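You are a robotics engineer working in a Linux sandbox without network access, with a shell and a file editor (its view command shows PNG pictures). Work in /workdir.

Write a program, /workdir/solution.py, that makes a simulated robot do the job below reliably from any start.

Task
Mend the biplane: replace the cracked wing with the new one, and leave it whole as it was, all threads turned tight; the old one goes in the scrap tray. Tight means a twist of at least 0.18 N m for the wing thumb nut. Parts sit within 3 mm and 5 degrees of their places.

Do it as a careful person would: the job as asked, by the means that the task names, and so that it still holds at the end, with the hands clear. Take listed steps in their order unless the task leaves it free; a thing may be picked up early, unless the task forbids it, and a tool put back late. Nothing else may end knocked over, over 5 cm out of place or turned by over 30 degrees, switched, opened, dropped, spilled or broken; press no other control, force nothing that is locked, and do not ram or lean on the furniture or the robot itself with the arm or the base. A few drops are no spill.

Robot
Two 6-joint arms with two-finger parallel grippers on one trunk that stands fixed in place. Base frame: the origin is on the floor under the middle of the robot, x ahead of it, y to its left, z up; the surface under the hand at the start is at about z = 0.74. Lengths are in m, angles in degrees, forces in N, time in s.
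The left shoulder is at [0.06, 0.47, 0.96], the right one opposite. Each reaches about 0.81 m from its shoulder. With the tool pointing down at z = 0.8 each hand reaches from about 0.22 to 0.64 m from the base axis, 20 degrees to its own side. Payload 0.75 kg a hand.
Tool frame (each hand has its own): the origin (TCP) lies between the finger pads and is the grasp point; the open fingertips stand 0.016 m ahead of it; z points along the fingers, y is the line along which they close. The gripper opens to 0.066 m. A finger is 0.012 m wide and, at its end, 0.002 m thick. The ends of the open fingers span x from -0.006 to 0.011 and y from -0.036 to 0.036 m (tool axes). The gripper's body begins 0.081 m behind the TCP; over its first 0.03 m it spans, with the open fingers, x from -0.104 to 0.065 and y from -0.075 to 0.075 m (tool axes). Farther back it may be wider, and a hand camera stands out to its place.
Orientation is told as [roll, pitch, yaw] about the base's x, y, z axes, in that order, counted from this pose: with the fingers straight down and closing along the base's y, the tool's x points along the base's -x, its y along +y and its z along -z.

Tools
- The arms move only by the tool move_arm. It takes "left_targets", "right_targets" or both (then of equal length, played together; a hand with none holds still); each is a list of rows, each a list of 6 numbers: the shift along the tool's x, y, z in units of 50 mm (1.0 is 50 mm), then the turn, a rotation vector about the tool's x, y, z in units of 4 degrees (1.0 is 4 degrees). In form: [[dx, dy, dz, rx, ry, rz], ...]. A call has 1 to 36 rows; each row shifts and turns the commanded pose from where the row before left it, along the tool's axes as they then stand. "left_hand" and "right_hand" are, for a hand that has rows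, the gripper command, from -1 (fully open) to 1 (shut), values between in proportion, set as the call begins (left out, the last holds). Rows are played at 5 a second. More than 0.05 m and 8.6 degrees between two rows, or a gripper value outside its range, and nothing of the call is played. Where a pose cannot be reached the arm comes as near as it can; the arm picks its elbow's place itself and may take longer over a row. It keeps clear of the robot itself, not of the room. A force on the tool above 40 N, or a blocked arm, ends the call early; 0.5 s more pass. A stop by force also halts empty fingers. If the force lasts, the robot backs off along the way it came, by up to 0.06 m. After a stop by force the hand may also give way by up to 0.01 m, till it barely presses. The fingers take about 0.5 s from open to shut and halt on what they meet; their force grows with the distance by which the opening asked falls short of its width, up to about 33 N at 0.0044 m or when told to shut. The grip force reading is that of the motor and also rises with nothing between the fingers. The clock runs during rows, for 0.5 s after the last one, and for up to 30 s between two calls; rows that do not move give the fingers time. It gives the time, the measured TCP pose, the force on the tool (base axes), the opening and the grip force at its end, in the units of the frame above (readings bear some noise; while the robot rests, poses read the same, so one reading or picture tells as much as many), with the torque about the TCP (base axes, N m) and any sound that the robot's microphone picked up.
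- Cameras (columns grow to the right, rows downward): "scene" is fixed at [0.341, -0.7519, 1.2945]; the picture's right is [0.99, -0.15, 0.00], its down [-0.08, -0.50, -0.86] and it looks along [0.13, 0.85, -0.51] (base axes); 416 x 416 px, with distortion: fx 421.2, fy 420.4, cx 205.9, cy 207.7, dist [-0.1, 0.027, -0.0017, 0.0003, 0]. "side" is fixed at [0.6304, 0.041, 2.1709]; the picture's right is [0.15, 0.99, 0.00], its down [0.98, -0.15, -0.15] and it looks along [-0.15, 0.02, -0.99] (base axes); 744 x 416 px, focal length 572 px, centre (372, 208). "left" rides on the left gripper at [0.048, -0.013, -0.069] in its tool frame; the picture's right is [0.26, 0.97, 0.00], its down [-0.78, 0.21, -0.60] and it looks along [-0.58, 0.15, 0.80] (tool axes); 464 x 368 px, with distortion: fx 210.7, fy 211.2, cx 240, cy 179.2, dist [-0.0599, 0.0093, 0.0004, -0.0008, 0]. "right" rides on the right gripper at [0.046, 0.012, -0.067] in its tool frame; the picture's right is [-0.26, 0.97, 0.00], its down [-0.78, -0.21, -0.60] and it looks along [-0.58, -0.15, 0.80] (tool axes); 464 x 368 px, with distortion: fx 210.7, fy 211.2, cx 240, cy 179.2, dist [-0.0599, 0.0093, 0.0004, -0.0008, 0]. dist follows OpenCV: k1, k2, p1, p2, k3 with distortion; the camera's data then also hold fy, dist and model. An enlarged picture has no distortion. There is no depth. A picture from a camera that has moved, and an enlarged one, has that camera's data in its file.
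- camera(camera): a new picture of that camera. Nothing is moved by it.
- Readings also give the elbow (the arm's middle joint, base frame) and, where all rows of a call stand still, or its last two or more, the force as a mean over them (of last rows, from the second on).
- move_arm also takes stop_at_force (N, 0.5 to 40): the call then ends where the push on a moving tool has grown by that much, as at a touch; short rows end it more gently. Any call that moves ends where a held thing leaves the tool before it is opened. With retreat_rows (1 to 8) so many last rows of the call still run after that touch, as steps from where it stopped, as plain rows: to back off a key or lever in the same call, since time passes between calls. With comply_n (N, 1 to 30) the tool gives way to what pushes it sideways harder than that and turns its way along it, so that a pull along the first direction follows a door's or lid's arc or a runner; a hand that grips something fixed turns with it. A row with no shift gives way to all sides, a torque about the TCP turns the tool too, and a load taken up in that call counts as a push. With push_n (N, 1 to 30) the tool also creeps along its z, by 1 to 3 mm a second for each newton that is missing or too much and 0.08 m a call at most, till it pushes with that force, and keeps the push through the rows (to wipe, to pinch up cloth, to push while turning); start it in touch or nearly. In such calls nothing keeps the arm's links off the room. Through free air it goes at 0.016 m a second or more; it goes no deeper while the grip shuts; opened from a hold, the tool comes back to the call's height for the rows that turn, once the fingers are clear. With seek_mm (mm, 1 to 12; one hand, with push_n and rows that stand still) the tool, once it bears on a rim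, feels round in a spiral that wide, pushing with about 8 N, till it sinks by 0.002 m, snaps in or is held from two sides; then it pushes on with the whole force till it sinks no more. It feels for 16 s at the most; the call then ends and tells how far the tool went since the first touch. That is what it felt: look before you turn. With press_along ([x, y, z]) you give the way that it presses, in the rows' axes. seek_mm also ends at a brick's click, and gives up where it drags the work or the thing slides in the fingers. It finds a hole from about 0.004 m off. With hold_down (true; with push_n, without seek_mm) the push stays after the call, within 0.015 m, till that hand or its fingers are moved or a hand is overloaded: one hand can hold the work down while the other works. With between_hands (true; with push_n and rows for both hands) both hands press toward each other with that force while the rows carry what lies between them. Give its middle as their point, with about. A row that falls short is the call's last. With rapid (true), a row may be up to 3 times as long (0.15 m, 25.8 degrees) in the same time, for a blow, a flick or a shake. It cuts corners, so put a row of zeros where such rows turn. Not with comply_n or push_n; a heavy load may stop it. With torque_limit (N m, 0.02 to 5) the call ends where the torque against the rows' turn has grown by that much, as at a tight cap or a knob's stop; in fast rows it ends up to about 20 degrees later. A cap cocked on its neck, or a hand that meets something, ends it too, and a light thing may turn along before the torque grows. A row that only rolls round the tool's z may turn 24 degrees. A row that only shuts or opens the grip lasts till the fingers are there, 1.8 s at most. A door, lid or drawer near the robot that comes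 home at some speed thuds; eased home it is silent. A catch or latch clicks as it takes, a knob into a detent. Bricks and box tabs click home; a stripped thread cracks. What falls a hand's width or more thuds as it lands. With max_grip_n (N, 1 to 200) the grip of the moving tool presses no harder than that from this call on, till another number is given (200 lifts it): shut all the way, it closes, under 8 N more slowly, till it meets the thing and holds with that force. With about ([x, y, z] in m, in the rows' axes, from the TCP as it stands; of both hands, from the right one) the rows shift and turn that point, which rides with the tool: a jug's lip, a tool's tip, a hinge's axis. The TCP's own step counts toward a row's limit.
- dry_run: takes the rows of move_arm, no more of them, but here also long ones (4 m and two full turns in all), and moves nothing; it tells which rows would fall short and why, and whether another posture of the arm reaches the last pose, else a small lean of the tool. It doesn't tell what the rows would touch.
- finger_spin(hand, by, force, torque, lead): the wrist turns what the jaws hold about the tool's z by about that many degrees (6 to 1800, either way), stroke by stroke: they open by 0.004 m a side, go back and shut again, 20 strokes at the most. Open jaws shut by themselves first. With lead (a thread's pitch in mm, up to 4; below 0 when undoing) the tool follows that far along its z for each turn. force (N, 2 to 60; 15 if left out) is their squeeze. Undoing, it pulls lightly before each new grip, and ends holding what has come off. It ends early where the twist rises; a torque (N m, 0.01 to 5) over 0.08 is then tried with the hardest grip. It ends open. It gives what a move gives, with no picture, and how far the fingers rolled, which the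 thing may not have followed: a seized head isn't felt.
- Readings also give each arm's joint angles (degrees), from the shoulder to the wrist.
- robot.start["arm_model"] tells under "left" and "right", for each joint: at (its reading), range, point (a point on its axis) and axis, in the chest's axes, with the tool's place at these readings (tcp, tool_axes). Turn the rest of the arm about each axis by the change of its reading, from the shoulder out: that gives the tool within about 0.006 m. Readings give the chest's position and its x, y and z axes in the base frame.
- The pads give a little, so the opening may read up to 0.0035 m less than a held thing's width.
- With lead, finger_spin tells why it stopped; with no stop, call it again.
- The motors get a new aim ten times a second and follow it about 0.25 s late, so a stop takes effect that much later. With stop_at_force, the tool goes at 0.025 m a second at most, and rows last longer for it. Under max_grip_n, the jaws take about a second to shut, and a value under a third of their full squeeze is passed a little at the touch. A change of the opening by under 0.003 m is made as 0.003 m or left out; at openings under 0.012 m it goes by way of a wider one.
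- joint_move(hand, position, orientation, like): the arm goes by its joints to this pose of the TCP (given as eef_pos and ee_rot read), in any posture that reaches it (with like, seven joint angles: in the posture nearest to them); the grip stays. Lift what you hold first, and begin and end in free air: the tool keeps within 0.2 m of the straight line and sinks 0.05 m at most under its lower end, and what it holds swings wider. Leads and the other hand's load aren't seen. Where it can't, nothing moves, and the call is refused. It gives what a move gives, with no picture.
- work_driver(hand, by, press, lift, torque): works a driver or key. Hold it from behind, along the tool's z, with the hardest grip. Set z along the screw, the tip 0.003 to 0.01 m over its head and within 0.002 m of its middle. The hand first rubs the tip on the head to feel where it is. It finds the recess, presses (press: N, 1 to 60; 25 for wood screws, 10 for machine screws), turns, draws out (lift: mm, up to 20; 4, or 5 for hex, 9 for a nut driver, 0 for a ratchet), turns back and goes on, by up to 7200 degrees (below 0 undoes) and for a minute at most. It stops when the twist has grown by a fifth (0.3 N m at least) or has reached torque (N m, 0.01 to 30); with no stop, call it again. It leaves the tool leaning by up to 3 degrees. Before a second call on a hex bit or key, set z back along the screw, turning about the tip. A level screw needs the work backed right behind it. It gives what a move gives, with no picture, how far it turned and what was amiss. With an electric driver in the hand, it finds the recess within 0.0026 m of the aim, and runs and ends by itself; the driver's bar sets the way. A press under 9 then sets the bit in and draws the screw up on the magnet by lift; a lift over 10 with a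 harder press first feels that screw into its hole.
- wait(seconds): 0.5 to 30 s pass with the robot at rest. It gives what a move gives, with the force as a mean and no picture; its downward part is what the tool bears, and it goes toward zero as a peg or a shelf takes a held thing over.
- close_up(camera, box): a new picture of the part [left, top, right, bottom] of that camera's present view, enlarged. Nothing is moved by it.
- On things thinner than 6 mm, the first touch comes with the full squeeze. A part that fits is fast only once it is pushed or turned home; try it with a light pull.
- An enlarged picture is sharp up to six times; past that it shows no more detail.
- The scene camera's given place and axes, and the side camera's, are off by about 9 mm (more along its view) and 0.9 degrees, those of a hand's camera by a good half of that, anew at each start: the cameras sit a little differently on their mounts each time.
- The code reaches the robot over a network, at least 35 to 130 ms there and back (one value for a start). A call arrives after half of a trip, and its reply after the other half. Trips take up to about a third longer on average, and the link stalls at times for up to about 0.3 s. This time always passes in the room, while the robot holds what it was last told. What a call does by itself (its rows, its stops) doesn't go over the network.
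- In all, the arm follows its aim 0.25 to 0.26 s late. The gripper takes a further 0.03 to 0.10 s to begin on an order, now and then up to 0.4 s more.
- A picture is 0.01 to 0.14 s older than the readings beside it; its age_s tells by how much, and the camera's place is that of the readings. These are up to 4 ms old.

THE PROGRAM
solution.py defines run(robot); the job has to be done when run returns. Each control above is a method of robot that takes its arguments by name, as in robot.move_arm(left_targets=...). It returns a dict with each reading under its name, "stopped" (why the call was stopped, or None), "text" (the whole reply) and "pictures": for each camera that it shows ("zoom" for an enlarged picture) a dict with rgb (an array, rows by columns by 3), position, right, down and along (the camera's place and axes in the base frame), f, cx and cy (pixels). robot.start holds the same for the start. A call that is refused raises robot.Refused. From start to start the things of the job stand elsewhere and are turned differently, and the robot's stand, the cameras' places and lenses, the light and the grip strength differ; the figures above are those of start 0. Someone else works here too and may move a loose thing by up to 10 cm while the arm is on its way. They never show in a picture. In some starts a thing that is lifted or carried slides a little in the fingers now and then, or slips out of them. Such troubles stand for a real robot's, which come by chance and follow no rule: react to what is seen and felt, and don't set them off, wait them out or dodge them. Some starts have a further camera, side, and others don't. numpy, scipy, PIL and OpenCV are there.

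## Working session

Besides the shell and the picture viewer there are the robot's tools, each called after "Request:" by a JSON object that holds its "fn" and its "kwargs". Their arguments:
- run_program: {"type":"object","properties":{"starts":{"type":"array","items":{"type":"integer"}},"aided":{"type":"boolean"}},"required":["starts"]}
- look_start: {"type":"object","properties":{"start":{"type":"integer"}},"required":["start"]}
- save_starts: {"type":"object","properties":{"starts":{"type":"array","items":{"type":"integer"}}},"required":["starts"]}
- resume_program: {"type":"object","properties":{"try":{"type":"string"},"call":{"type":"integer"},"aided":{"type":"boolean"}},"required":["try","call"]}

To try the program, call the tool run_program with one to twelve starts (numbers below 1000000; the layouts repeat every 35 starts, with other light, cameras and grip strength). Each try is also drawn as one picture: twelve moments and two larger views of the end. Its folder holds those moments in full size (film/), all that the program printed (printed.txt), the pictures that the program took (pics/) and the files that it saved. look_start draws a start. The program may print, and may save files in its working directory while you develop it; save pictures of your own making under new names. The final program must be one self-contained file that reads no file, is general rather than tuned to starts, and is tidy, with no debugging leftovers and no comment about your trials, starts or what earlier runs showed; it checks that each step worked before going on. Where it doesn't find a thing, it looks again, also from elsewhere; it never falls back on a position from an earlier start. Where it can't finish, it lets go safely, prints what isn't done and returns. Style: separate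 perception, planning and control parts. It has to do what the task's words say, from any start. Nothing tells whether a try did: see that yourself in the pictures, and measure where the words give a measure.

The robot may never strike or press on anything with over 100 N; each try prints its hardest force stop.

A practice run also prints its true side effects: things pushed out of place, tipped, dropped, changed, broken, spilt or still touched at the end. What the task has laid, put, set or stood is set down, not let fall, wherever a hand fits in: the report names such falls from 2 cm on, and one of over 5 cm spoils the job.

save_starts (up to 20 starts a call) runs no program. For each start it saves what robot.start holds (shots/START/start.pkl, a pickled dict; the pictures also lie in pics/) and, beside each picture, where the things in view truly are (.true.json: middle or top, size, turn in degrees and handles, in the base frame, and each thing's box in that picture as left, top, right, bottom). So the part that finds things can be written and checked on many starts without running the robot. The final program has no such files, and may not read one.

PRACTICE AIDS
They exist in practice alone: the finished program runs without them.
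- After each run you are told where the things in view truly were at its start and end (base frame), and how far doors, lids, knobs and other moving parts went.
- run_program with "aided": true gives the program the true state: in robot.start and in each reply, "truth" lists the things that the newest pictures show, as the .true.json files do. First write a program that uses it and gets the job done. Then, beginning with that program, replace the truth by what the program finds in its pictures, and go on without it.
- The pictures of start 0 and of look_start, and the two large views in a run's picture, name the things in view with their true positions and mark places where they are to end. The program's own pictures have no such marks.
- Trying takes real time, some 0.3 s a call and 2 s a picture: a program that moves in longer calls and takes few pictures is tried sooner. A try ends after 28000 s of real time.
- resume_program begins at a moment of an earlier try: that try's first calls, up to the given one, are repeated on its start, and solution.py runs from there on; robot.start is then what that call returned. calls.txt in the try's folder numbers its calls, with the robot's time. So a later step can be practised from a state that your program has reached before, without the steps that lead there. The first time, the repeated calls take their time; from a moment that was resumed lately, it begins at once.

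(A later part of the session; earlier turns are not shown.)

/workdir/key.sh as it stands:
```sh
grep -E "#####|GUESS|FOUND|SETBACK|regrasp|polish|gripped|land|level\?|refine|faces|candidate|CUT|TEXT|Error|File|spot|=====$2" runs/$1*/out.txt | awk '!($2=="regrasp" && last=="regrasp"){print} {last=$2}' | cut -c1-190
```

```bash
cd /workdir && cat runs/050_start100/printed.txt | head -60; cat src/p_salvage.py src/k_regrasp.py
```

```text
Setback: the new wing lies where the hands cannot get at it.
Setback: the new wing lies where the hands cannot get at it.
Setback: the new wing lies where the hands cannot get at it.
Setback: the new wing lies where the hands cannot get at it.
EXC <run_path>.DeadEnd: the new wing cannot be set upright
# =============================================================================
# Control: finding a part that has fallen or been moved, and setting it upright
# =============================================================================

LEAST_MATCH, GOOD_MATCH = 0.55, 0.8


class Salvage:
    """Looks for a part from several sides, and turns it step by step till it lies ready for its usual grasp."""

    def __init__(self, handler):
        self.handler, self.kit, self.scout, self.room = handler, handler.kit, handler.scout, handler.room
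        self.eyes, self.world, self.plans = handler.eyes, handler.world, Regrasp(handler.room)

    def loose_parts(self):
        return [thing for thing in self.world.known if thing in self.kit.parts and not thing.carrier]

    @staticmethod
    def enlarged(shot, point, size):
        """The view of a snapshot round a point: enlarged if what is there is small, unless that washes out its colours."""
        if size > 0.05:
            return shot
        seen = apply(inverse(shot.camera()), point)
        half = min((size + 0.06) * shot.view.focal[0] / norm(seen), 120)
        middle = np.clip(shot.view.project(seen), half, (shot.view.width - half, shot.view.height - half))
        zoom = Snapshot(shot.hand, np.r_[middle - half, middle + half])
        return zoom if np.percentile(zoom.view.rgb[..., 0], 70) < 210 else shot

    def circle(self, hand, point, size=None):
        """Snapshots of a point from three sides: close ones of a thing of this size, or else wide ones.

        The known things are measured anew in them, and a part close by that shows in none has been knocked.
        """
        self.scout.clear_for(hand)
        shots, sighted = [], []
        for roll in (-110.0, 0.0, 110.0):
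            heading = bearing(hand.outward(point)) + roll
            back, height = (0.11, max(TRANSIT, point[2] + 0.11)) if size else (0.06, LOOKOUT)
            goal = hand.within_reach(flat(*point[:2], height, heading) @ down(-back, 0, 0, 0))
            if self.plans.clearances(hand, goal[None], OPEN, [])[0] < 0.015:
                goal = at_height(goal, LOOKOUT)
            hand.travel(goal, goal[2, 3])
            shot = Snapshot(hand)
            sighted += [thing for thing in self.world.known if not thing.carrier and self.eyes.sight_any(shot, thing)]
            shots.append(self.enlarged(shot, point, size) if size else shot)
        for part in self.loose_parts():
            if part not in sighted and norm(self.world.place(part)[:2, 3] - point[:2]) < 0.13:
                raise Lost(part, self.world.place(part))
        return shots

    def surveys(self, hands, near):
        yield self.circle(hands[0], near)
        for hand in hands:
            yield self.scout.tour(hand)

    def leads(self, part, hands, near):
        """Points at which a part may be: its last place, then what shows round it, then all over the table."""
        yield near
        for shots in self.surveys(hands, near):
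            traces = Traces(part, self.world, shots)
            for guess in traces.guesses()[:3]:
                trace("candidate", apply(guess, traces.middle) * 1000, round(float(traces.match(guess)), 2))  #DEV
                if traces.match(guess) > LEAST_MATCH / 2:
                    yield apply(guess, traces.middle)

    def find(self, part, hands, near):
        """The traces of a part, its pose, and the close snapshots that show it."""
        tried, best_match, best = [], LEAST_MATCH, None
        for point in self.leads(part, hands, near):
            if any(norm(point - other) < 0.04 for other in tried):
                continue
            tried.append(point)
            hand = hands[0] if hands[0].radius(point) < 0.66 else self.scout.nearer_hand(shift(*point))
            shots = self.circle(hand, point, np.ptp(part.shape.patch) / 2)
            traces = Traces(part, self.world, shots)
            for guess in traces.guesses()[:1]:
                place = traces.refine(guess)
                match = traces.certainty(place)
                report_guess(self, traces, place)  #DEV
                if match > best_match:
                    best_match, best = match, (traces, place, shots)
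                if match > GOOD_MATCH:
                    return best
        if best is None:
            raise DeadEnd(f"the {part.name} is nowhere to be seen")
        return best

    def lies_ready(self, part, hands, place, shots):
        """Whether a part sits on the stud, or lies so that its usual grasp works; if so it is entered in the map."""
        if not self.eyes.enter_if_level(shots, part, place):
            return False
        tools = np.array([self.world.place(part) @ grasp(part, flip) for flip in turns_of(part.shape)])
        for hand in hands if part is self.kit.old_wing else hands[:1]:
            gaps = self.plans.clearances(hand, shift(z=2 * MM) @ tools, OPEN, self.plans.solids(but=part))
            gaps = [gap for gap, tool in zip(gaps, tools) if hand.reaches(shift(z=0.03) @ tool, margin=3.0)]
            if part.carrier or gaps and min(gaps) > 3 * MM:
                return True
        self.world.forget(part)
        return False

    def take_up(self, hand, traces, place, hold, width):
        """Grip a part, following its traces on the way to it, and lift it; tells whether it lay as was thought."""
        self.scout.clear_for(hand)
        hand.travel(at_height(place @ hold @ shift(z=-0.06), TRANSIT), TRANSIT)
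        for distance in (0.06, 0.025):
            hand.move(place @ hold @ shift(z=-distance))
            shot = Snapshot(hand)
            traces.add(shot, weight=0.15 / distance)
            hand.set_grip(width + PINCH_PLAY)
            before, place = place, self.eyes.sharpen([shot], traces.part, traces.polish(place))
            place = traces.on_floor(place) @ turn("z", nearest_turn(before, place, traces.part.shape.symmetry))
            if not hand.reaches(place @ hold, margin=0.5):
                hold = inverse(place) @ pose((before @ hold)[:3, :3], (place @ hold)[:3, 3])
            gap = self.plans.clearances(hand, (place @ hold)[None], width + PINCH_PLAY, self.plans.solids())[0]
            trace("polish", difference(place, before) * S6, round(float(traces.match(place)), 2), "gap", round(gap * 1000, 1))  #DEV
            if traces.match(place) < LEAST_MATCH / 2 or norm(difference(place, before)[:3]) > 0.012 or gap < -3 * MM:
                return False
        hand.ease(place @ hold, step=0.008)
        if hand.miss(place @ hold)[2] < -4.5 * MM and hand.push() > 3.0:
            raise Setback(f"something is in the way of the fingers at the {traces.part.name}")
        hand.servo(lambda: place @ hold, MM, twist=2.0, tries=5)
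        hand.grip(traces.part, place, width)
        trace("gripped", hand.reading("width"), hand.miss(place @ hold) * S6)  #DEV
        if not self.eyes.on_stud(place):
            hand.ease(hand.pose() @ shift(z=-0.03), step=0.008)
        elif place[2, 2] > 0.9:
            self.handler.draw_off(hand)
        hand.ease(hand.within_reach(at_height(hand.pose(), TRANSIT)), step=0.01)
        return True

    def set_down(self, hand, near, pull):
        """Set the held part on a free spot as nearly upright as may be; gives the place."""
        goal = self.plans.landing(hand, near, pull)
        hand.travel(shift(z=0.025) @ goal, TRANSIT)
        hand.ease(shift(z=-3 * MM) @ goal)
        trace("landed", hand.miss(goal) * S6, hand.reading("ft_force"))  #DEV
        place = hand.pose() @ hand.load_pose
        hand.let_go(hand.load_width + PINCH_PLAY)
        hand.ease(hand.within_reach(hand.pose() @ shift(z=-0.05)), step=0.008)
        hand.rise(TRANSIT)
        hand.set_grip(OPEN)
        return place

    def make_room(self, hand, traces, place):
        """Move a loose part away that is close to one that rests on the table; tells whether there was one."""
        part = traces.part
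        if not traces.at_rest(place[None])[0] or traces.gaps(place[None])[0] > 4 * MM:
            return False
        own, skin = [apply(place, solid) for solid in part.shape.solids], apply(place, part.shape.skin[:, :3])
        for other in self.loose_parts():
            there = self.world.place(other)
            tools = np.array([there @ grasp(other, flip) for flip in turns_of(other.shape)])
            distance = np.linalg.norm(skin[:, None, :2] - apply(there, other.shape.skin[::3, :3])[:, :2], axis=-1).min()
            if distance < 0.03 and hand.reaches(tools[0]) and self.plans.clearances(hand, shift(z=2 * MM) @ tools, OPEN, own).min() > 0:
                self.room.spots[part] = place
                self.handler.pick(hand, other)
                self.handler.taken_from[other] = None
                self.handler.park(hand)
                del self.room.spots[part]
                return True
        return False

    def turn_up(self, hands, traces, place, failures):
        """Move a part to a free spot, within reach of the first hand and more upright; gives its new place."""
        for hand in hands:
            for hold, width in list(islice(self.plans.grasps(hand, traces.part, place), 1 + failures))[-1:]:
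                if not self.take_up(hand, traces, place, hold, width):
                    self.back_off(hand)
                    return place
                stays = hand is hands[0] or traces.part is self.kit.old_wing
                return self.set_down(hand, *((place[:3, 3], 0.02) if stays else (hands[0].arm.shoulder, 0.3)))
        raise Setback(f"the {traces.part.name} lies where the hands cannot get at it")

    def restore(self, part, hands, last_place):
        """Get a part back into the map, for the first of these hands to work with."""
        self.world.forget(part)
        part.carrier, failures = None, 0
        near = np.r_[last_place[:2, 3], min(last_place[2, 3], TABLE + 0.06)]
        if self.eyes.on_stud(last_place):
            shots = self.circle(hands[0], near, np.ptp(part.shape.patch) / 2)
            if self.lies_ready(part, hands, at_height(last_place, part.seat), shots):
                return
        for _ in range(8):
            traces, place, shots = self.find(part, hands, near)
            place = place @ turn("z", nearest_turn(self.world.place(part), place, part.shape.symmetry))
            near = apply(place, traces.middle)
            if self.lies_ready(part, hands, place, shots):
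                return
            if self.make_room(hands[0], traces, place):
                continue
            try:
                place = self.turn_up(hands, traces, traces.on_floor(self.eyes.sharpen(shots, part, place)), failures)
                self.world.lose(part, place)
                near = apply(place, traces.middle)
            except Setback as trouble:
                print(f"Setback: {trouble}.")
                trace("SETBACK", trouble)  #DEV
                failures += 1
                if isinstance(trouble, Dropped):
                    near[:2] = trouble.last_place[:2, 3]
                for hand in hands:
                    self.back_off(hand)
            if failures == 4:
                break
        raise DeadEnd(f"the {part.name} cannot be set upright")

    def back_off(self, hand):
        if hand.load:
            self.set_down(hand, hand.pose()[:3, 3], 0.02)
        elif hand.pose()[2, 3] < TRANSIT - 0.01:
            hand.ease(hand.within_reach(hand.pose() @ shift(z=-0.04)), step=0.008)
            hand.rise(TRANSIT)
        if hand.reading("width") < OPEN - 3 * MM:
            hand.set_grip(OPEN)


# =============================================================================
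# Planning: how to grip a fallen part so that it can be set down more upright
# =============================================================================

PINCH_PLAY = 0.02
TILTS = np.array([(turn("y", lean) @ turn("x", side))[:3, :3] @ TOOL_DOWN
                  for lean in np.arange(-56, 45, 4) for side in np.arange(-60, 61, 7.5)])


def hand_outline(opening):
    """Points of the fingers at an opening, of the camera and of the gripper's body; and the room that each needs."""
    points = [(x, side * (opening / MM / 2 + y), 16 - back)
              for back in (0, 6, 12, 19, 26, 34, 42, 52, 64, 78) for side in (1, -1) for y in (0, 2.5 + 0.45 * back)
              for x in np.linspace(-2 - 0.36 * back, 8.5 + 0.2 * back, 2 + back // 12)]
    points = np.vstack([np.array(points) * MM, lattice((40, 68), (-35, 35), -54), lattice((-104, 65), (-75, 75), -81)])
    return points, 0.5 * MM + 0.07 * (FINGERTIP - points[:, 2])


def gaps_to(solids, points):
    """About how far each point is from the nearest of some convex solids."""
    gaps = np.full(points.shape[:-1], 0.05)
    for solid in solids:
        near = ((points > solid.min(0) - 0.01) & (points < solid.max(0) + 0.01)).all(-1)
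        faces = ConvexHull(solid).equations
        gaps[near] = np.minimum(gaps[near], (points[near] @ faces[:, :3].T + faces[:, 3]).max(-1, initial=-1.0))
    return gaps


def pinch_poses(point, direction):
    """The tool's poses in a part's frame that close the fingers on a point along a direction, and their depths."""
    across = np.cross(direction, np.eye(3)[np.argmin(np.abs(direction))])
    return [(pose(np.c_[across * side, np.multiply(direction, side), np.cross(across, direction)], np.array(point) * MM)
             @ turn("y", angle) @ shift(x=-3 * MM, z=depth - FINGERTIP), depth)
            for side in (1, -1) for angle in np.arange(0, 360, 5) for depth in np.array([1.5, 4, 8, 13]) * MM]


def falls(shape, ups):
    """How far a shape's middle sinks when it is let go on the table with these of its directions pointing up."""
    corners = np.vstack(shape.solids)
    middle = np.average([solid.mean(0) for solid in shape.solids], 0, [ConvexHull(solid).volume for solid in shape.solids])
    rests = np.vstack([apply(turn("z", yaw), shape.rests) for yaw in turns_of(shape)] + [(0, 0, -1)])
    rests /= np.linalg.norm(rests, axis=1)[:, None]
    nearest = ((middle - corners) @ rests.T).max(0)[np.argmax(ups @ rests.T, -1)]
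    return np.maximum((ups @ (middle - corners).T).max(-1) - nearest, 0.0)


def landing_costs(part, holds, width):
    """For each grasp and each of the tool's tilts: how badly the part lands, and from how high it is let go.

    The cost grows the farther the part is from upright and from rest. The hand may touch the table first only
    under a part that is upright.
    """
    points, margins = hand_outline(width + PINCH_PLAY)
    ups = TILTS[:, 2] @ holds[:, :3, :3].swapaxes(1, 2)
    part_low = (ups @ np.vstack(part.shape.solids).T).min(-1) - np.einsum("ni,nki->nk", holds[:, :3, 3], ups)
    heights = np.maximum(part_low - (points @ TILTS[:, 2].T - margins[:, None]).min(0), 0.0)
    tilts = np.degrees(np.arccos(np.clip(abs(ups[..., 2]) if part.shape.reversible else ups[..., 2], -1, 1)))
    costs = tilts + 0.08 * np.degrees(np.arccos(-TILTS[:, 2, 2])) + (5 * falls(part.shape, ups) + 0.4 * heights) / MM
    return np.where(heights <= 7 * MM * (tilts < 10), costs, np.inf), heights


class Regrasp:
    """Chooses grasps that are clear of everything known, and poses in which to let go."""

    def __init__(self, room):
        self.room, self.world = room, room.world

    def solids(self, but=None):
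        things = [thing for thing in self.world.known if thing is not but]
        return self.room.fixtures + [apply(self.world.place(thing), solid) for thing in things for solid in thing.shape.solids]

    def clearances(self, hand, tools, opening, solids):
        """How much room to spare the hand has at each of these poses; below zero where it would touch something."""
        outline, margins = hand_outline(opening)
        points = outline @ tools[:, :3, :3].swapaxes(1, 2) + tools[:, None, :3, 3]
        to_tall_things = self.room.clearance(self.room.distances(hand, self.world.known), points) - CELL
        gaps = np.minimum((gaps_to(solids, points) - margins).min(1), to_tall_things)
        return np.where((points[..., 2] - margins).min(1) > TABLE, gaps, -1.0)

    def grasps(self, hand, part, place):
        """The grasps within reach of a part at this pose, the most promising first: pose in its frame, and width."""
        others, own = self.solids(), [apply(place, solid) for solid in part.shape.solids]
        middle, options = np.vstack(part.shape.solids).mean(0), []
        for point, direction, width in part.shape.pinches:
            holds, depths = map(np.array, zip(*pinch_poses(point, direction)))
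            leans = np.degrees(np.arccos(np.clip(-(place @ holds)[:, 2, 2], -1, 1)))
            holds, depths, leans, opening = holds[leans < 56], depths[leans < 56], leans[leans < 56], width * MM + PINCH_PLAY
            if len(holds):
                gaps = np.min([self.clearances(hand, place @ holds, opening, others + own),
                               self.clearances(hand, place @ holds @ shift(z=-0.025), opening, others),
                               self.clearances(hand, place @ holds @ shift(z=-0.06), OPEN, others)], 0)
                scores = (1500 * np.minimum(gaps, 5 * MM) + 1000 * np.minimum(depths, 8 * MM) - 0.1 * leans
                          - 150 * norm(np.array(point) * MM - middle) - landing_costs(part, holds, width * MM)[0].min(1))
                options += [(score, hold, width * MM) for score, hold in zip(scores[gaps > 0], holds[gaps > 0]) if score > -np.inf]
        considered = []
        for score, hold, width in sorted(options, key=lambda option: -option[0]):
            way = at_height(place @ hold @ shift(z=-0.06), TRANSIT), place @ hold @ shift(z=-0.06), place @ hold
            is_new = all(norm(difference(hold, other) * (10, 10, 10, 1, 1, 1)) > 0.15 for other in considered)
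            if is_new and all(hand.reaches(tool, margin=2.5) for tool in way):
                considered.append(hold)
                if hand.keeps_off_robot(way):
                    trace("regrasp", len(options), len(considered), round(score, 1), "width", width, "at", apply(hold, (0.003, 0, 0.016)) * 1000, "lean", round(tilt_of(place @ hold)))  #DEV
                    yield hold, width

    def landing(self, hand, near, pull):
        """The pose of the tool at which the held part touches a free spot, as nearly upright as may be."""
        part, hold = hand.load, inverse(hand.load_pose)
        (costs,), (heights,) = landing_costs(part, hold[None], hand.load_width)
        for k in np.argsort(costs)[:12]:
            lying = pose(TILTS[k]) @ hand.load_pose
            lying = shift(z=TABLE + heights[k] - apply(lying, np.vstack(part.shape.solids))[:, 2].min()) @ lying
            spot = self.room.free_spot(hand, part, lying, hold, near, pull, ample=0.08) if costs[k] < np.inf else None
            if spot is not None:
                trace("landing", round(np.degrees(np.arccos(np.clip(spot[2, 2], -1, 1)))), "up", spot[2, :3], "cost", round(costs[k]), "lean", round(tilt_of(spot @ hold)))  #DEV
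                return spot @ hold
        raise Setback(f"there is no room on the table for the {part.name}")
```

View /workdir/runs/050_start100/film.png

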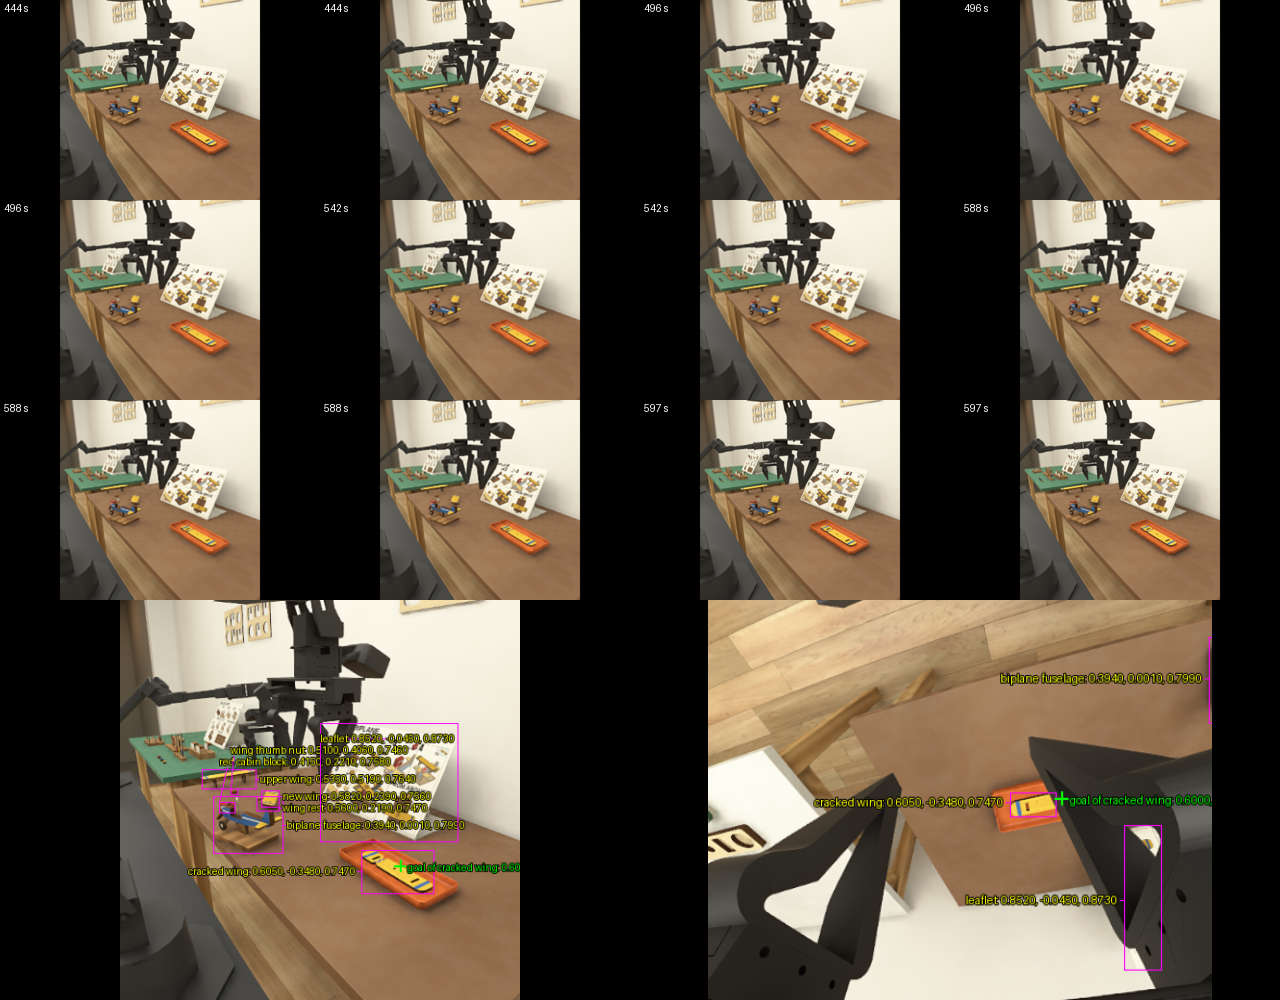

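```bash
cd /workdir && ls runs/050_start100 runs/050_start100/pics | head -50; sh key.sh 050 '|dip|seat|sharpen|guess|cand' | head -50; cat src/b_kit.py | sed -n 1,330p
```

```text
runs/050_start100:
calls.txt
ck_g285.pkl
ck_g291.pkl
ck_g297.pkl
ck_g303.pkl
film
film.png
log.pkl
out.txt
pics
printed.txt
solution.py

runs/050_start100/pics:
322_left.json
322_left.png
324_left.json
324_left.png
326_left.json
326_left.png
328_left.json
328_left.png
331_left.json
331_left.png
333_left.json
333_left.png
335_left.json
335_left.png
338_left.json
338_left.png
340_left.json
340_left.png
342_left.json
342_left.png
345_left.json
345_left.png
347_left.json
347_left.png
349_left.json
349_left.png
285 refine new wing [0.91 0.35 1.   1.  ] [14.28 -2.86 -0.98 -1.07]
285 GUESS new wing centre [590. 241. 757.] yaw -122 tilt 9 match 0.89 truth [[0.582, 0.239, 0.756], -122.0, 12]
285 level? new wing 3 [589.28 241.81 764.99] 765.0 11.1 on stud False
285 sharpen 258 [-2.37 -0.41  0.94  2.99  3.31 -0.86]
285 SETBACK the new wing lies where the hands cannot get at it
291 refine new wing [0.94 0.32 1.   1.  ] [11.25 -2.2  -2.   -2.98]
291 GUESS new wing centre [590. 242. 755.] yaw -123 tilt 7 match 0.89 truth [[0.582, 0.239, 0.756], -122.0, 12]
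291 level? new wing 3 [588.84 242.34 761.1 ] 761.1 11.4 on stud False
291 sharpen 276 [-1.72 -0.26  2.55  4.24  3.21  0.97]
291 SETBACK the new wing lies where the hands cannot get at it
297 refine new wing [0.95 0.34 1.   1.  ] [11.07 -2.63 -2.66 -2.88]
297 GUESS new wing centre [588. 244. 756.] yaw 59 tilt 7 match 0.84 truth [[0.582, 0.239, 0.756], -122.0, 12]
297 level? new wing 3 [589.62 244.29 766.41] 765.1 11.1 on stud False
297 sharpen 231 [ 1.12 -0.07  7.16  7.47  3.95 -1.88]
297 SETBACK the new wing lies where the hands cannot get at it
303 refine new wing [0.97 0.32 1.   1.  ] [ 8.22 -2.22 -2.9  -2.75]
303 GUESS new wing centre [589. 237. 755.] yaw -121 tilt 7 match 0.84 truth [[0.582, 0.239, 0.756], -122.0, 12]
303 level? new wing 3 [592.39 243.69 765.52] 765.5 11.4 on stud False
303 sharpen 228 [ 2.08  7.    9.04  4.94  2.34 -1.02]
303 SETBACK the new wing lies where the hands cannot get at it
  File "solution.py", line 2826, in run
  File "solution.py", line 2833, in experiment
  File "solution.py", line 2705, in recover
  File "solution.py", line 2546, in restore
# =============================================================================
# The kit: shapes of the things, in millimetres. A part's origin is the middle
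# of the hole in its top face, with x along the wings' span and y to the tail.
# =============================================================================

TABLE = 0.74

# Weights of red, green and blue under which an edge shows best.
YELLOW, RED, BLUE = (0.4, 0.4, -0.8), (0.7, -0.9, 0.2), (-0.6, 0.0, 0.6)
SILVER, ORANGE, GREY = (-0.3, 0.0, 1.0), (1.0, -0.5, -0.5), (0.45, 0.35, 0.2)


def segment(a, b, side, colour, step=2.0, trim=0.8):
    """Samples of a straight edge: point, tangent, the side on which the colour is stronger, the colour."""
    a, b = np.array(a, float), np.array(b, float)
    length = norm(b - a)
    tangent = (b - a) / length
    count = max(1, round((length - 2 * trim) / step))
    along = trim + (np.arange(count) + 0.5) / count * (length - 2 * trim)
    side = np.array(side, float) - tangent * (tangent @ side)
    return [np.r_[(a + tangent * d) * MM, tangent, side / norm(side), colour] for d in along]


def arc(radius, z, degrees, outward, colour):
    """Samples of a level circle about the origin."""
    return [np.r_[radius * c * MM, radius * s * MM, z * MM, -s, c, 0, outward * c, outward * s, 0, colour]
            for c, s in zip(np.cos(np.radians(degrees)), np.sin(np.radians(degrees)))]


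def hole_edges(radius, colour, z=0.0):
    return arc(radius, z, np.arange(0, 360, 20), 1, colour)


def rounded(half_x, half_y, radius):
    """The corners of a rounded rectangle, counter-clockwise."""
    corners = []
    for quarter, (a, b) in enumerate(((1, 1), (-1, 1), (-1, -1), (1, -1))):
        for angle in np.radians(90 * quarter + np.array([0, 30, 60, 90])):
            corners.append((a * (half_x - radius) + radius * np.cos(angle), b * (half_y - radius) + radius * np.sin(angle)))
    return np.array(corners)


def block(x, y, z):
    """The corners, in metres, of a box with these three ranges."""
    return np.array([(a, b, c) for a in x for b in y for c in z]) * MM


def outline_edges(outline, colour, step, z=0.0):
    """Samples of each side of a level, counter-clockwise polygon."""
    return [segment((*a, z), (*b, z), (a[1] - b[1], b[0] - a[0], 0), colour, step, 0.4)
            for a, b in zip(outline, np.roll(outline, -1, 0))]


def prism(outline, height):
    return np.array([(x, y, z) for x, y in outline for z in (0, -height)]) * MM


def spots(points, normal, area):
    """Samples of a surface: the point, the outward normal, and the area that each stands for."""
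    return [np.r_[np.array(point) * MM, normal, area * MM ** 2] for point in points]


def face_spots(outline, z, facing, step, hole=3.0):
    """Samples of a level face that looks up (1) or down (-1), with a hole in its middle."""
    xs, ys = (np.arange(-half + half / round(half / step) / 2, half, half / round(half / step)) for half in outline.max(0))
    sides = ConvexHull(outline).equations
    points = [(x, y, z) for x in xs for y in ys if max(sides @ (x, y, 1)) < 0 and np.hypot(x, y) > hole]
    return spots(points, (0, 0, facing), (xs[1] - xs[0]) * (ys[1] - ys[0]))


def wall_spots(outline, top, bottom, step):
    """Samples of the walls of a prism."""
    samples = []
    for a, b in zip(outline, np.roll(outline, -1, 0)):
        length = norm(b - a)
        along, up = ((np.arange(count) + 0.5) / count for count in (int(length / step) + 1, int((top - bottom) / step) + 1))
        points = [(*(a + (b - a) * s), bottom + (top - bottom) * t) for s in along for t in up]
        samples += spots(points, np.r_[b[1] - a[1], a[0] - b[0], 0] / length, length * (top - bottom) / len(points))
    return samples


class Shape:
    """What a thing looks like: a level patch of its paint, the convex solids that it fills, and its edges.

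    The first solid is the painted one. A part also has a `skin`: samples of its painted faces and, with areas
    below zero, of its unpainted marks; `pinches`: the point, direction and width of ways to grip it; and `rests`:
    its directions that may point up when it lies on a level surface.
    """

    skin, pinches, rests, reversible = None, (), (), False

    def __init__(self, paint, patch, solids, samples=(), symmetry=180.0, patch_height=0.0):
        self.paint, self.patch, self.patch_height = paint, patch * MM, patch_height * MM
        self.solids, self.samples, self.symmetry = solids, np.array(samples), symmetry

    def edges(self, eye):
        """The edges that show from this point."""
        return self.samples

    def fine_yaws(self):
        """The turns to try round a good guess; a near-round thing may have any."""
        return np.arange(-15, 15, 3) if self.symmetry < 90 else (0, -1.5, 1.5, -3, 3)


class Wing(Shape):
    """A board with rounded tips, a stripe near each, and fine rib lines that show from close by."""

    RIBS_SHOW_WITHIN = 0.14

    def __init__(self, half_span, strutted, cracked_at=np.inf):
        edges, ribs = hole_edges(3.3, YELLOW), []
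        for a in (1, -1):
            for b in (1, -1):
                edges += segment((0, b * 23, 0), (a * (half_span - 22), b * 23, 0), (0, -b, 0), YELLOW, step=3)
                middle = np.array([a * (half_span - 15), b * 8, 0])
                tip = [middle + 15 * np.array([a * np.cos(t), b * np.sin(t), 0]) for t in np.radians([0, 30, 60])]
                for p, q in zip(tip, tip[1:]):
                    edges += segment(p, q, middle - p, YELLOW)
                for x in (a * 22 + b * 0.55, a * 40 + b * 0.55):
                    ribs += segment((x, -21, 0), (x, 21, 0), (b, 0, 0), YELLOW, step=5)
                if not strutted:
                    edges += segment((a * (62 + b * 3.4), -12.4, 0), (a * (62 + b * 3.4), 12.4, 0), (a * b, 0, 0), YELLOW)
                    edges += segment((a * 58.6, b * 12.4, 0), (a * 65.4, b * 12.4, 0), (0, b, 0), YELLOW)
            edges += segment((a * half_span, -8, 0), (a * half_span, 8, 0), (-a, 0, 0), YELLOW)
            for inset, side in ((22.35, -a), (13.5, a)):
                x = a * (half_span - inset)
                edges += segment((x, -20.5, 0), (x, 20.5, 0), (side, 0, 0), YELLOW)
        solids = [block((-half_span, half_span), (-23, 23), (-6, 0))]
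        skin, self.reversible = [], not strutted
        self.rests = [(0, 0, 1), (0, 0, -1), (0, 36, 8)] if strutted else [(0, 0, 1), (0, 1, 0)]
        for z, facing in ((0, 1), (-6, -1)):
            skin += face_spots(rounded(half_span, 23, 15), z, facing, 5.5)
            skin += spots([(a * (half_span - 18), y, z) for a in (1, -1) for y in range(-15, 16, 6)], (0, 0, facing), -100)
        self.pinches = [((x, 0, -3), (0, 1, 0), 46) for x in (0, 28, -28, 80, -80)]
        self.pinches += [((x, y, -3), (0, 0, 1), 6) for x in (20, -20, 80, -80) for y in (13, -13)]
        for x in (-62, 62) * strutted:
            solids.append(np.vstack([block((x - 3, x + 3), (-15, 15), (-42, -6)), block((x - 3, x + 3), (-12, 12), (-48, -42))]))
            skin += spots([(x, y, z) for y in (-11, 11) for z in (-8, -14, -20)], (0, 0, -1), -120)
            self.pinches += [((x, y, -39), (1, 0, 0), 6) for y in (-9, 0, 9)]
        self.skin = np.array(skin)
        edges, self.ribs = (np.array([sample for sample in samples if sample[0] < cracked_at * MM]) for samples in (edges, ribs))
        super().__init__("yellow", rounded(half_span, 23, 15), solids, edges, 360.0 if np.isfinite(cracked_at) else 180.0)

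    def edges(self, eye):
        return np.vstack([self.samples, self.ribs[np.linalg.norm(self.ribs[:, :3] - eye, axis=1) < self.RIBS_SHOW_WITHIN]])


class Nut(Shape):
    """A twelve-sided knob on a collar."""

    def __init__(self):
        angles = np.radians(np.arange(0, 360, 30))
        knob, collar = (radius * np.c_[np.cos(angles), np.sin(angles)] for radius in (14.05, 7.5))
        edges = sum(outline_edges(knob, YELLOW, 1.6), hole_edges(3.15, YELLOW))
        super().__init__("yellow", knob, [prism(knob, 8), prism(collar, 13)], edges, symmetry=30.0)
        self.from_below = np.array(sum(outline_edges(knob, YELLOW, 1.6, -8), hole_edges(3.15, YELLOW, -13)))
        self.rests = [(0, 0, 1), (0, 0, -1), (*knob[0] + knob[1], 0)]
        skin = face_spots(knob, 0, 1, 2.5) + face_spots(knob, -8, -1, 2.5, hole=7.5) + face_spots(collar, -13, -1, 2.5)
        skin += wall_spots(knob, 0, -8, 3) + wall_spots(collar, -8, -13, 4)
        for z, facing in ((0, 1), (-13, -1)):
            skin += spots([(x, y, z) for x in (-1.2, 1.2) for y in (-1.2, 1.2)], (0, 0, facing), -15)
        self.skin = np.array(skin)
        self.pinches = [((0, 0, z), (np.cos(angle), np.sin(angle), 0), 28) for angle in angles[:6] + np.radians(15) for z in (-4, -6)]

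    def edges(self, eye):
        return self.samples if eye[2] > 0 else self.from_below


class Tray(Shape):
    """A shallow tray with walls that lean outward, known by its silhouette."""

    def __init__(self):
        rim = rounded(135.5, 60.5, 12)
        walls = [block((s * 130, s * 135), (-60, 60), (-22, 0)) for s in (1, -1)]
        walls += [block((-135, 135), (s * 55, s * 60), (-22, 0)) for s in (1, -1)]
        super().__init__("orange", rim, walls)
        self.tops, self.feet = outline_edges(rim, ORANGE, 6, -1), outline_edges(rounded(132, 57, 9), ORANGE, 6, -20)

    def edges(self, eye):
        edges = []
        for top, foot in zip(self.tops, self.feet):
            outward = np.cross(top[0][3:6], top[0][:3] - foot[0][:3])
            edges += foot if (eye - top[0][:3]) @ outward > 0 else top
        return np.array(edges)


class Cabin(Shape):
    """A block with a rounded top edge, known by its silhouette."""

    FILLET = 1.7 * MM

    def __init__(self):
        outline = rounded(12.1, 22.65, 4.1)
        super().__init__("red", outline, [prism(outline, 36)], hole_edges(3.0, RED, z=-1.6))
        self.tops, self.feet = (outline_edges(outline, RED, 1.5, z) for z in (0, -36))
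        self.corners = [segment((*p, 0), (*p, -36), (*-p, 0), RED, 3, 3) for p in outline]
        box = np.array([(12, 22), (-12, 22), (-12, -22), (12, -22)])
        skin = face_spots(box, 0, 1, 3.5) + face_spots(box, -36, -1, 3.5) + wall_spots(box, 0, -36, 4)
        for side in (1, -1):
            skin += spots([(12 * side, y, z) for y in (-14, -6, 6, 14) for z in (-9, -14)], (side, 0, 0), -100)
        self.skin = np.array(skin)
        self.rests = [(0, 0, 1), (0, 0, -1), (1, 0, 0), (0, 1, 0)]
        self.pinches = [((x, 0, z), (0, 1, 0), 45) for x, z in ((0, -18), (0, -9), (0, -27), (6, -18), (-6, -18))]
        self.pinches += [((0, y, z), (1, 0, 0), 24) for y, z in ((0, -18), (0, -9), (0, -27), (12, -18), (-12, -18))]
        self.pinches += [((0, y, -18), (0, 0, 1), 36) for y in (0, 13, -13)]

    def edges(self, eye):
        facing = [(eye - side[0][:3]) @ side[0][6:9] < 0 for side in self.tops]
        tops, others = [], list(self.samples)
        for k, faces_eye in enumerate(facing):
            tops += [] if faces_eye else self.tops[k]
            others += (self.feet[k] if faces_eye else []) + (self.corners[k] if faces_eye != facing[k - 1] else [])
        tops = np.array(tops)
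        outward = np.cross(tops[:, 3:6], eye - tops[:, :3])
        tops[:, :3] += self.FILLET * (tops[:, 6:9] - (0, 0, 1) + outward / np.linalg.norm(outward, axis=1)[:, None])
        return np.vstack([tops, others])


class Fuselage(Shape):
    """The origin is at the foot of the stud, on the floor of the notch that takes the lower wing."""

    def __init__(self):
        tailplane = np.array([(43, 112), (43, 127), (-43, 127), (-43, 112), (-9, 100), (9, 100)])
        solids = [prism(tailplane, 5) + (0, 0, 17.6 * MM),
                  block((-9, 9), (-56, -23.5), (-10, 21.8)), block((-9, 9), (23.5, 98), (-10, 21.8)),
                  block((-9, 9), (105, 132), (10, 50)), block((-3, 3), (-3, 3), (0, 59)),
                  block((-36, 36), (-65, -57), (5, 25)), block((-55, 55), (-51, 100), (-58, -46)),
                  block((-34, 34), (-50, -22), (-46, -14)), block((-9, 9), (-24, 90), (-46, -2))]
        super().__init__("yellow", tailplane, solids, symmetry=360.0, patch_height=17.6)
        self.flanks = {}
        for s in (1, -1):
            x, tops = s * 8.9, ((-50, -26), (26, 92))
            near, far = segment((x, -21, 0), (x, 21, 0), (0, 0, -1), BLUE), []
            for front, back in tops:
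                near += segment((x, front, 21.8), (x, back, 21.8), (s, 0, -1), BLUE)
                far += segment((x, front, 21.8), (x, back, 21.8), (s, 0, 0), GREY, step=4)
            for y in (-23.5, 23.5):
                near += segment((x, y, 3), (x, y, 20), (0, y, 0), BLUE, step=1.5)
            tail = segment((s * 24, 127.2, 17.6), (s * 38, 127.2, 17.6), (0, -1, 0), YELLOW, step=1.5)
            tail += segment((s * 16, 102.7, 17.6), (s * 37, 110.5, 17.6), (0, 1, 0), YELLOW)
            tail += segment((s * 43.5, 113, 17.6), (s * 43.5, 121, 17.6), (-s, 0, 0), YELLOW)
            self.flanks[s] = near, far, tail

    def edges(self, eye):
        edges = []
        for s, (near, far, tail) in self.flanks.items():
            edges += tail + (near if s * eye[0] > 20 * MM else far if s * eye[0] < 9 * MM else [])
        toward, fan = bearing(eye), np.linspace(-75, 75, 9)
        edges += arc(3, 49, toward + fan, -1, SILVER) + arc(3, 57.8, toward + 180 + fan, -1, SILVER)
        for angle in np.radians([toward - 90, toward + 90]):
            rim = 3 * np.array([np.cos(angle), np.sin(angle), 0])
            edges += segment(rim + (0, 0, 49), rim + (0, 0, 57), -rim, SILVER, step=1.0)
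        return np.array(edges)


class Fingers:
    """The fingers at an opening, in the tool's frame."""

    LINES = (((8.52, 2.51, 15.0), (13.19, 12.45, -8.0), (1, 0.3, 0.3), 2.0),
             ((8.0, 0.05, 16.06), (-1.0, -0.1, 15.9), (0, -1, 0.3), 1.0),
             ((-2.47, 0.19, 13.0), (-21.63, 5.55, -40.0), (-0.5, -1, 0.3), 3.0))
    CORNERS = ((8.5, 0, 16), (8.5, 2.5, 16), (-2, 0, 16), (-2, 2.5, 16), (20, 26, -40), (20, 60, -50),
               (-30, 7, -62), (-30, 60, -62), (-22, 5, -40))

    def __init__(self, opening):
        self.samples, self.solids = [], []
        gap = np.array([0, opening / MM / 2, 0])
        for mirror in np.array([(1, 1, 1), (1, -1, 1)]):
            self.solids.append((self.CORNERS + gap) * mirror * MM)
            for a, b, side, step in self.LINES:
                self.samples += segment((a + gap) * mirror, (b + gap) * mirror, side * mirror, GREY, step, 0.5)

    def edges(self, eye):
        return np.array(self.samples)


class Thing:
    """A thing of the job: the height of its origin, and the thing that it is mounted on."""

    def __init__(self, name, shape, level):
        self.name, self.shape, self.level, self.carrier = name, shape, level, None


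class Part(Thing):
    """A thing that goes on the stud, with its top at `seat` above the table and a hole `bore` long.

    With its top at `gate` it enters the notch, the slots or the thread.
    It is held across `width`, with the TCP `aside` from its hole and the fingertips `depth` under its top,
    but no lower than the one of its `floors` that it lies on.
    """

    def __init__(self, name, shape, seat, gate, height, bore, width, aside, depth):
        super().__init__(name, shape, TABLE + seat * MM)
        self.seat, self.gate = self.level, TABLE + gate * MM
        self.height, self.bore, self.width, self.aside, self.depth = np.array([height, bore, width, aside, depth]) * MM
        self.floors = [TABLE]


STUD_TIP, NOTCH_FLOOR, PLANE_MIDDLE = TABLE + 0.117, TABLE + 0.058, np.array([0.0, 0.034, 0.0])
REST_TOP, TRAY_RIM, TRAY_FLOOR = TABLE + 0.014, TABLE + 0.022, TABLE + 0.004
WING_REST = block((-55, 55), (-17, 17), (-20, -6))  # in the frame of the wing that lies on it


class Kit:
    def __init__(self):
        self.plane = Thing("biplane", Fuselage(), NOTCH_FLOOR)
        self.tray = Thing("scrap tray", Tray(), TRAY_RIM)
        self.old_wing = Part("cracked wing", Wing(100, False, cracked_at=38), 64, 86, 6, 6, 46, 28, 17)
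        self.new_wing = Part("new wing", Wing(100, False), 64, 86, 6, 6, 46, 28, 17)
        self.cabin = Part("cabin", Cabin(), 100, 116, 36, 36, 45, 3, 16.5)
        self.upper_wing = Part("upper wing", Wing(112, True), 106, 112, 48, 6, 46, 28, 17)
        self.nut = Part("thumb nut", Nut(), 119, 125, 13, 13, 28, 0, 15)
        self.parts = [self.old_wing, self.new_wing, self.cabin, self.upper_wing, self.nut]
        self.wings = [self.old_wing, self.new_wing, self.upper_wing]
        self.things = [self.plane, self.tray] + self.parts
        self.new_wing.level = REST_TOP + self.new_wing.height
        self.old_wing.floors.append(TRAY_FLOOR)
        self.new_wing.floors.append(REST_TOP)
        self.nut.floors.append(self.upper_wing.seat + 1.2 * MM)
        for part in (self.old_wing, self.cabin, self.upper_wing, self.nut):
            part.carrier = self.plane

    def mounted(self):
        """The parts on the plane, from the bottom up."""
        return [part for part in self.parts if part.carrier is self.plane]
```

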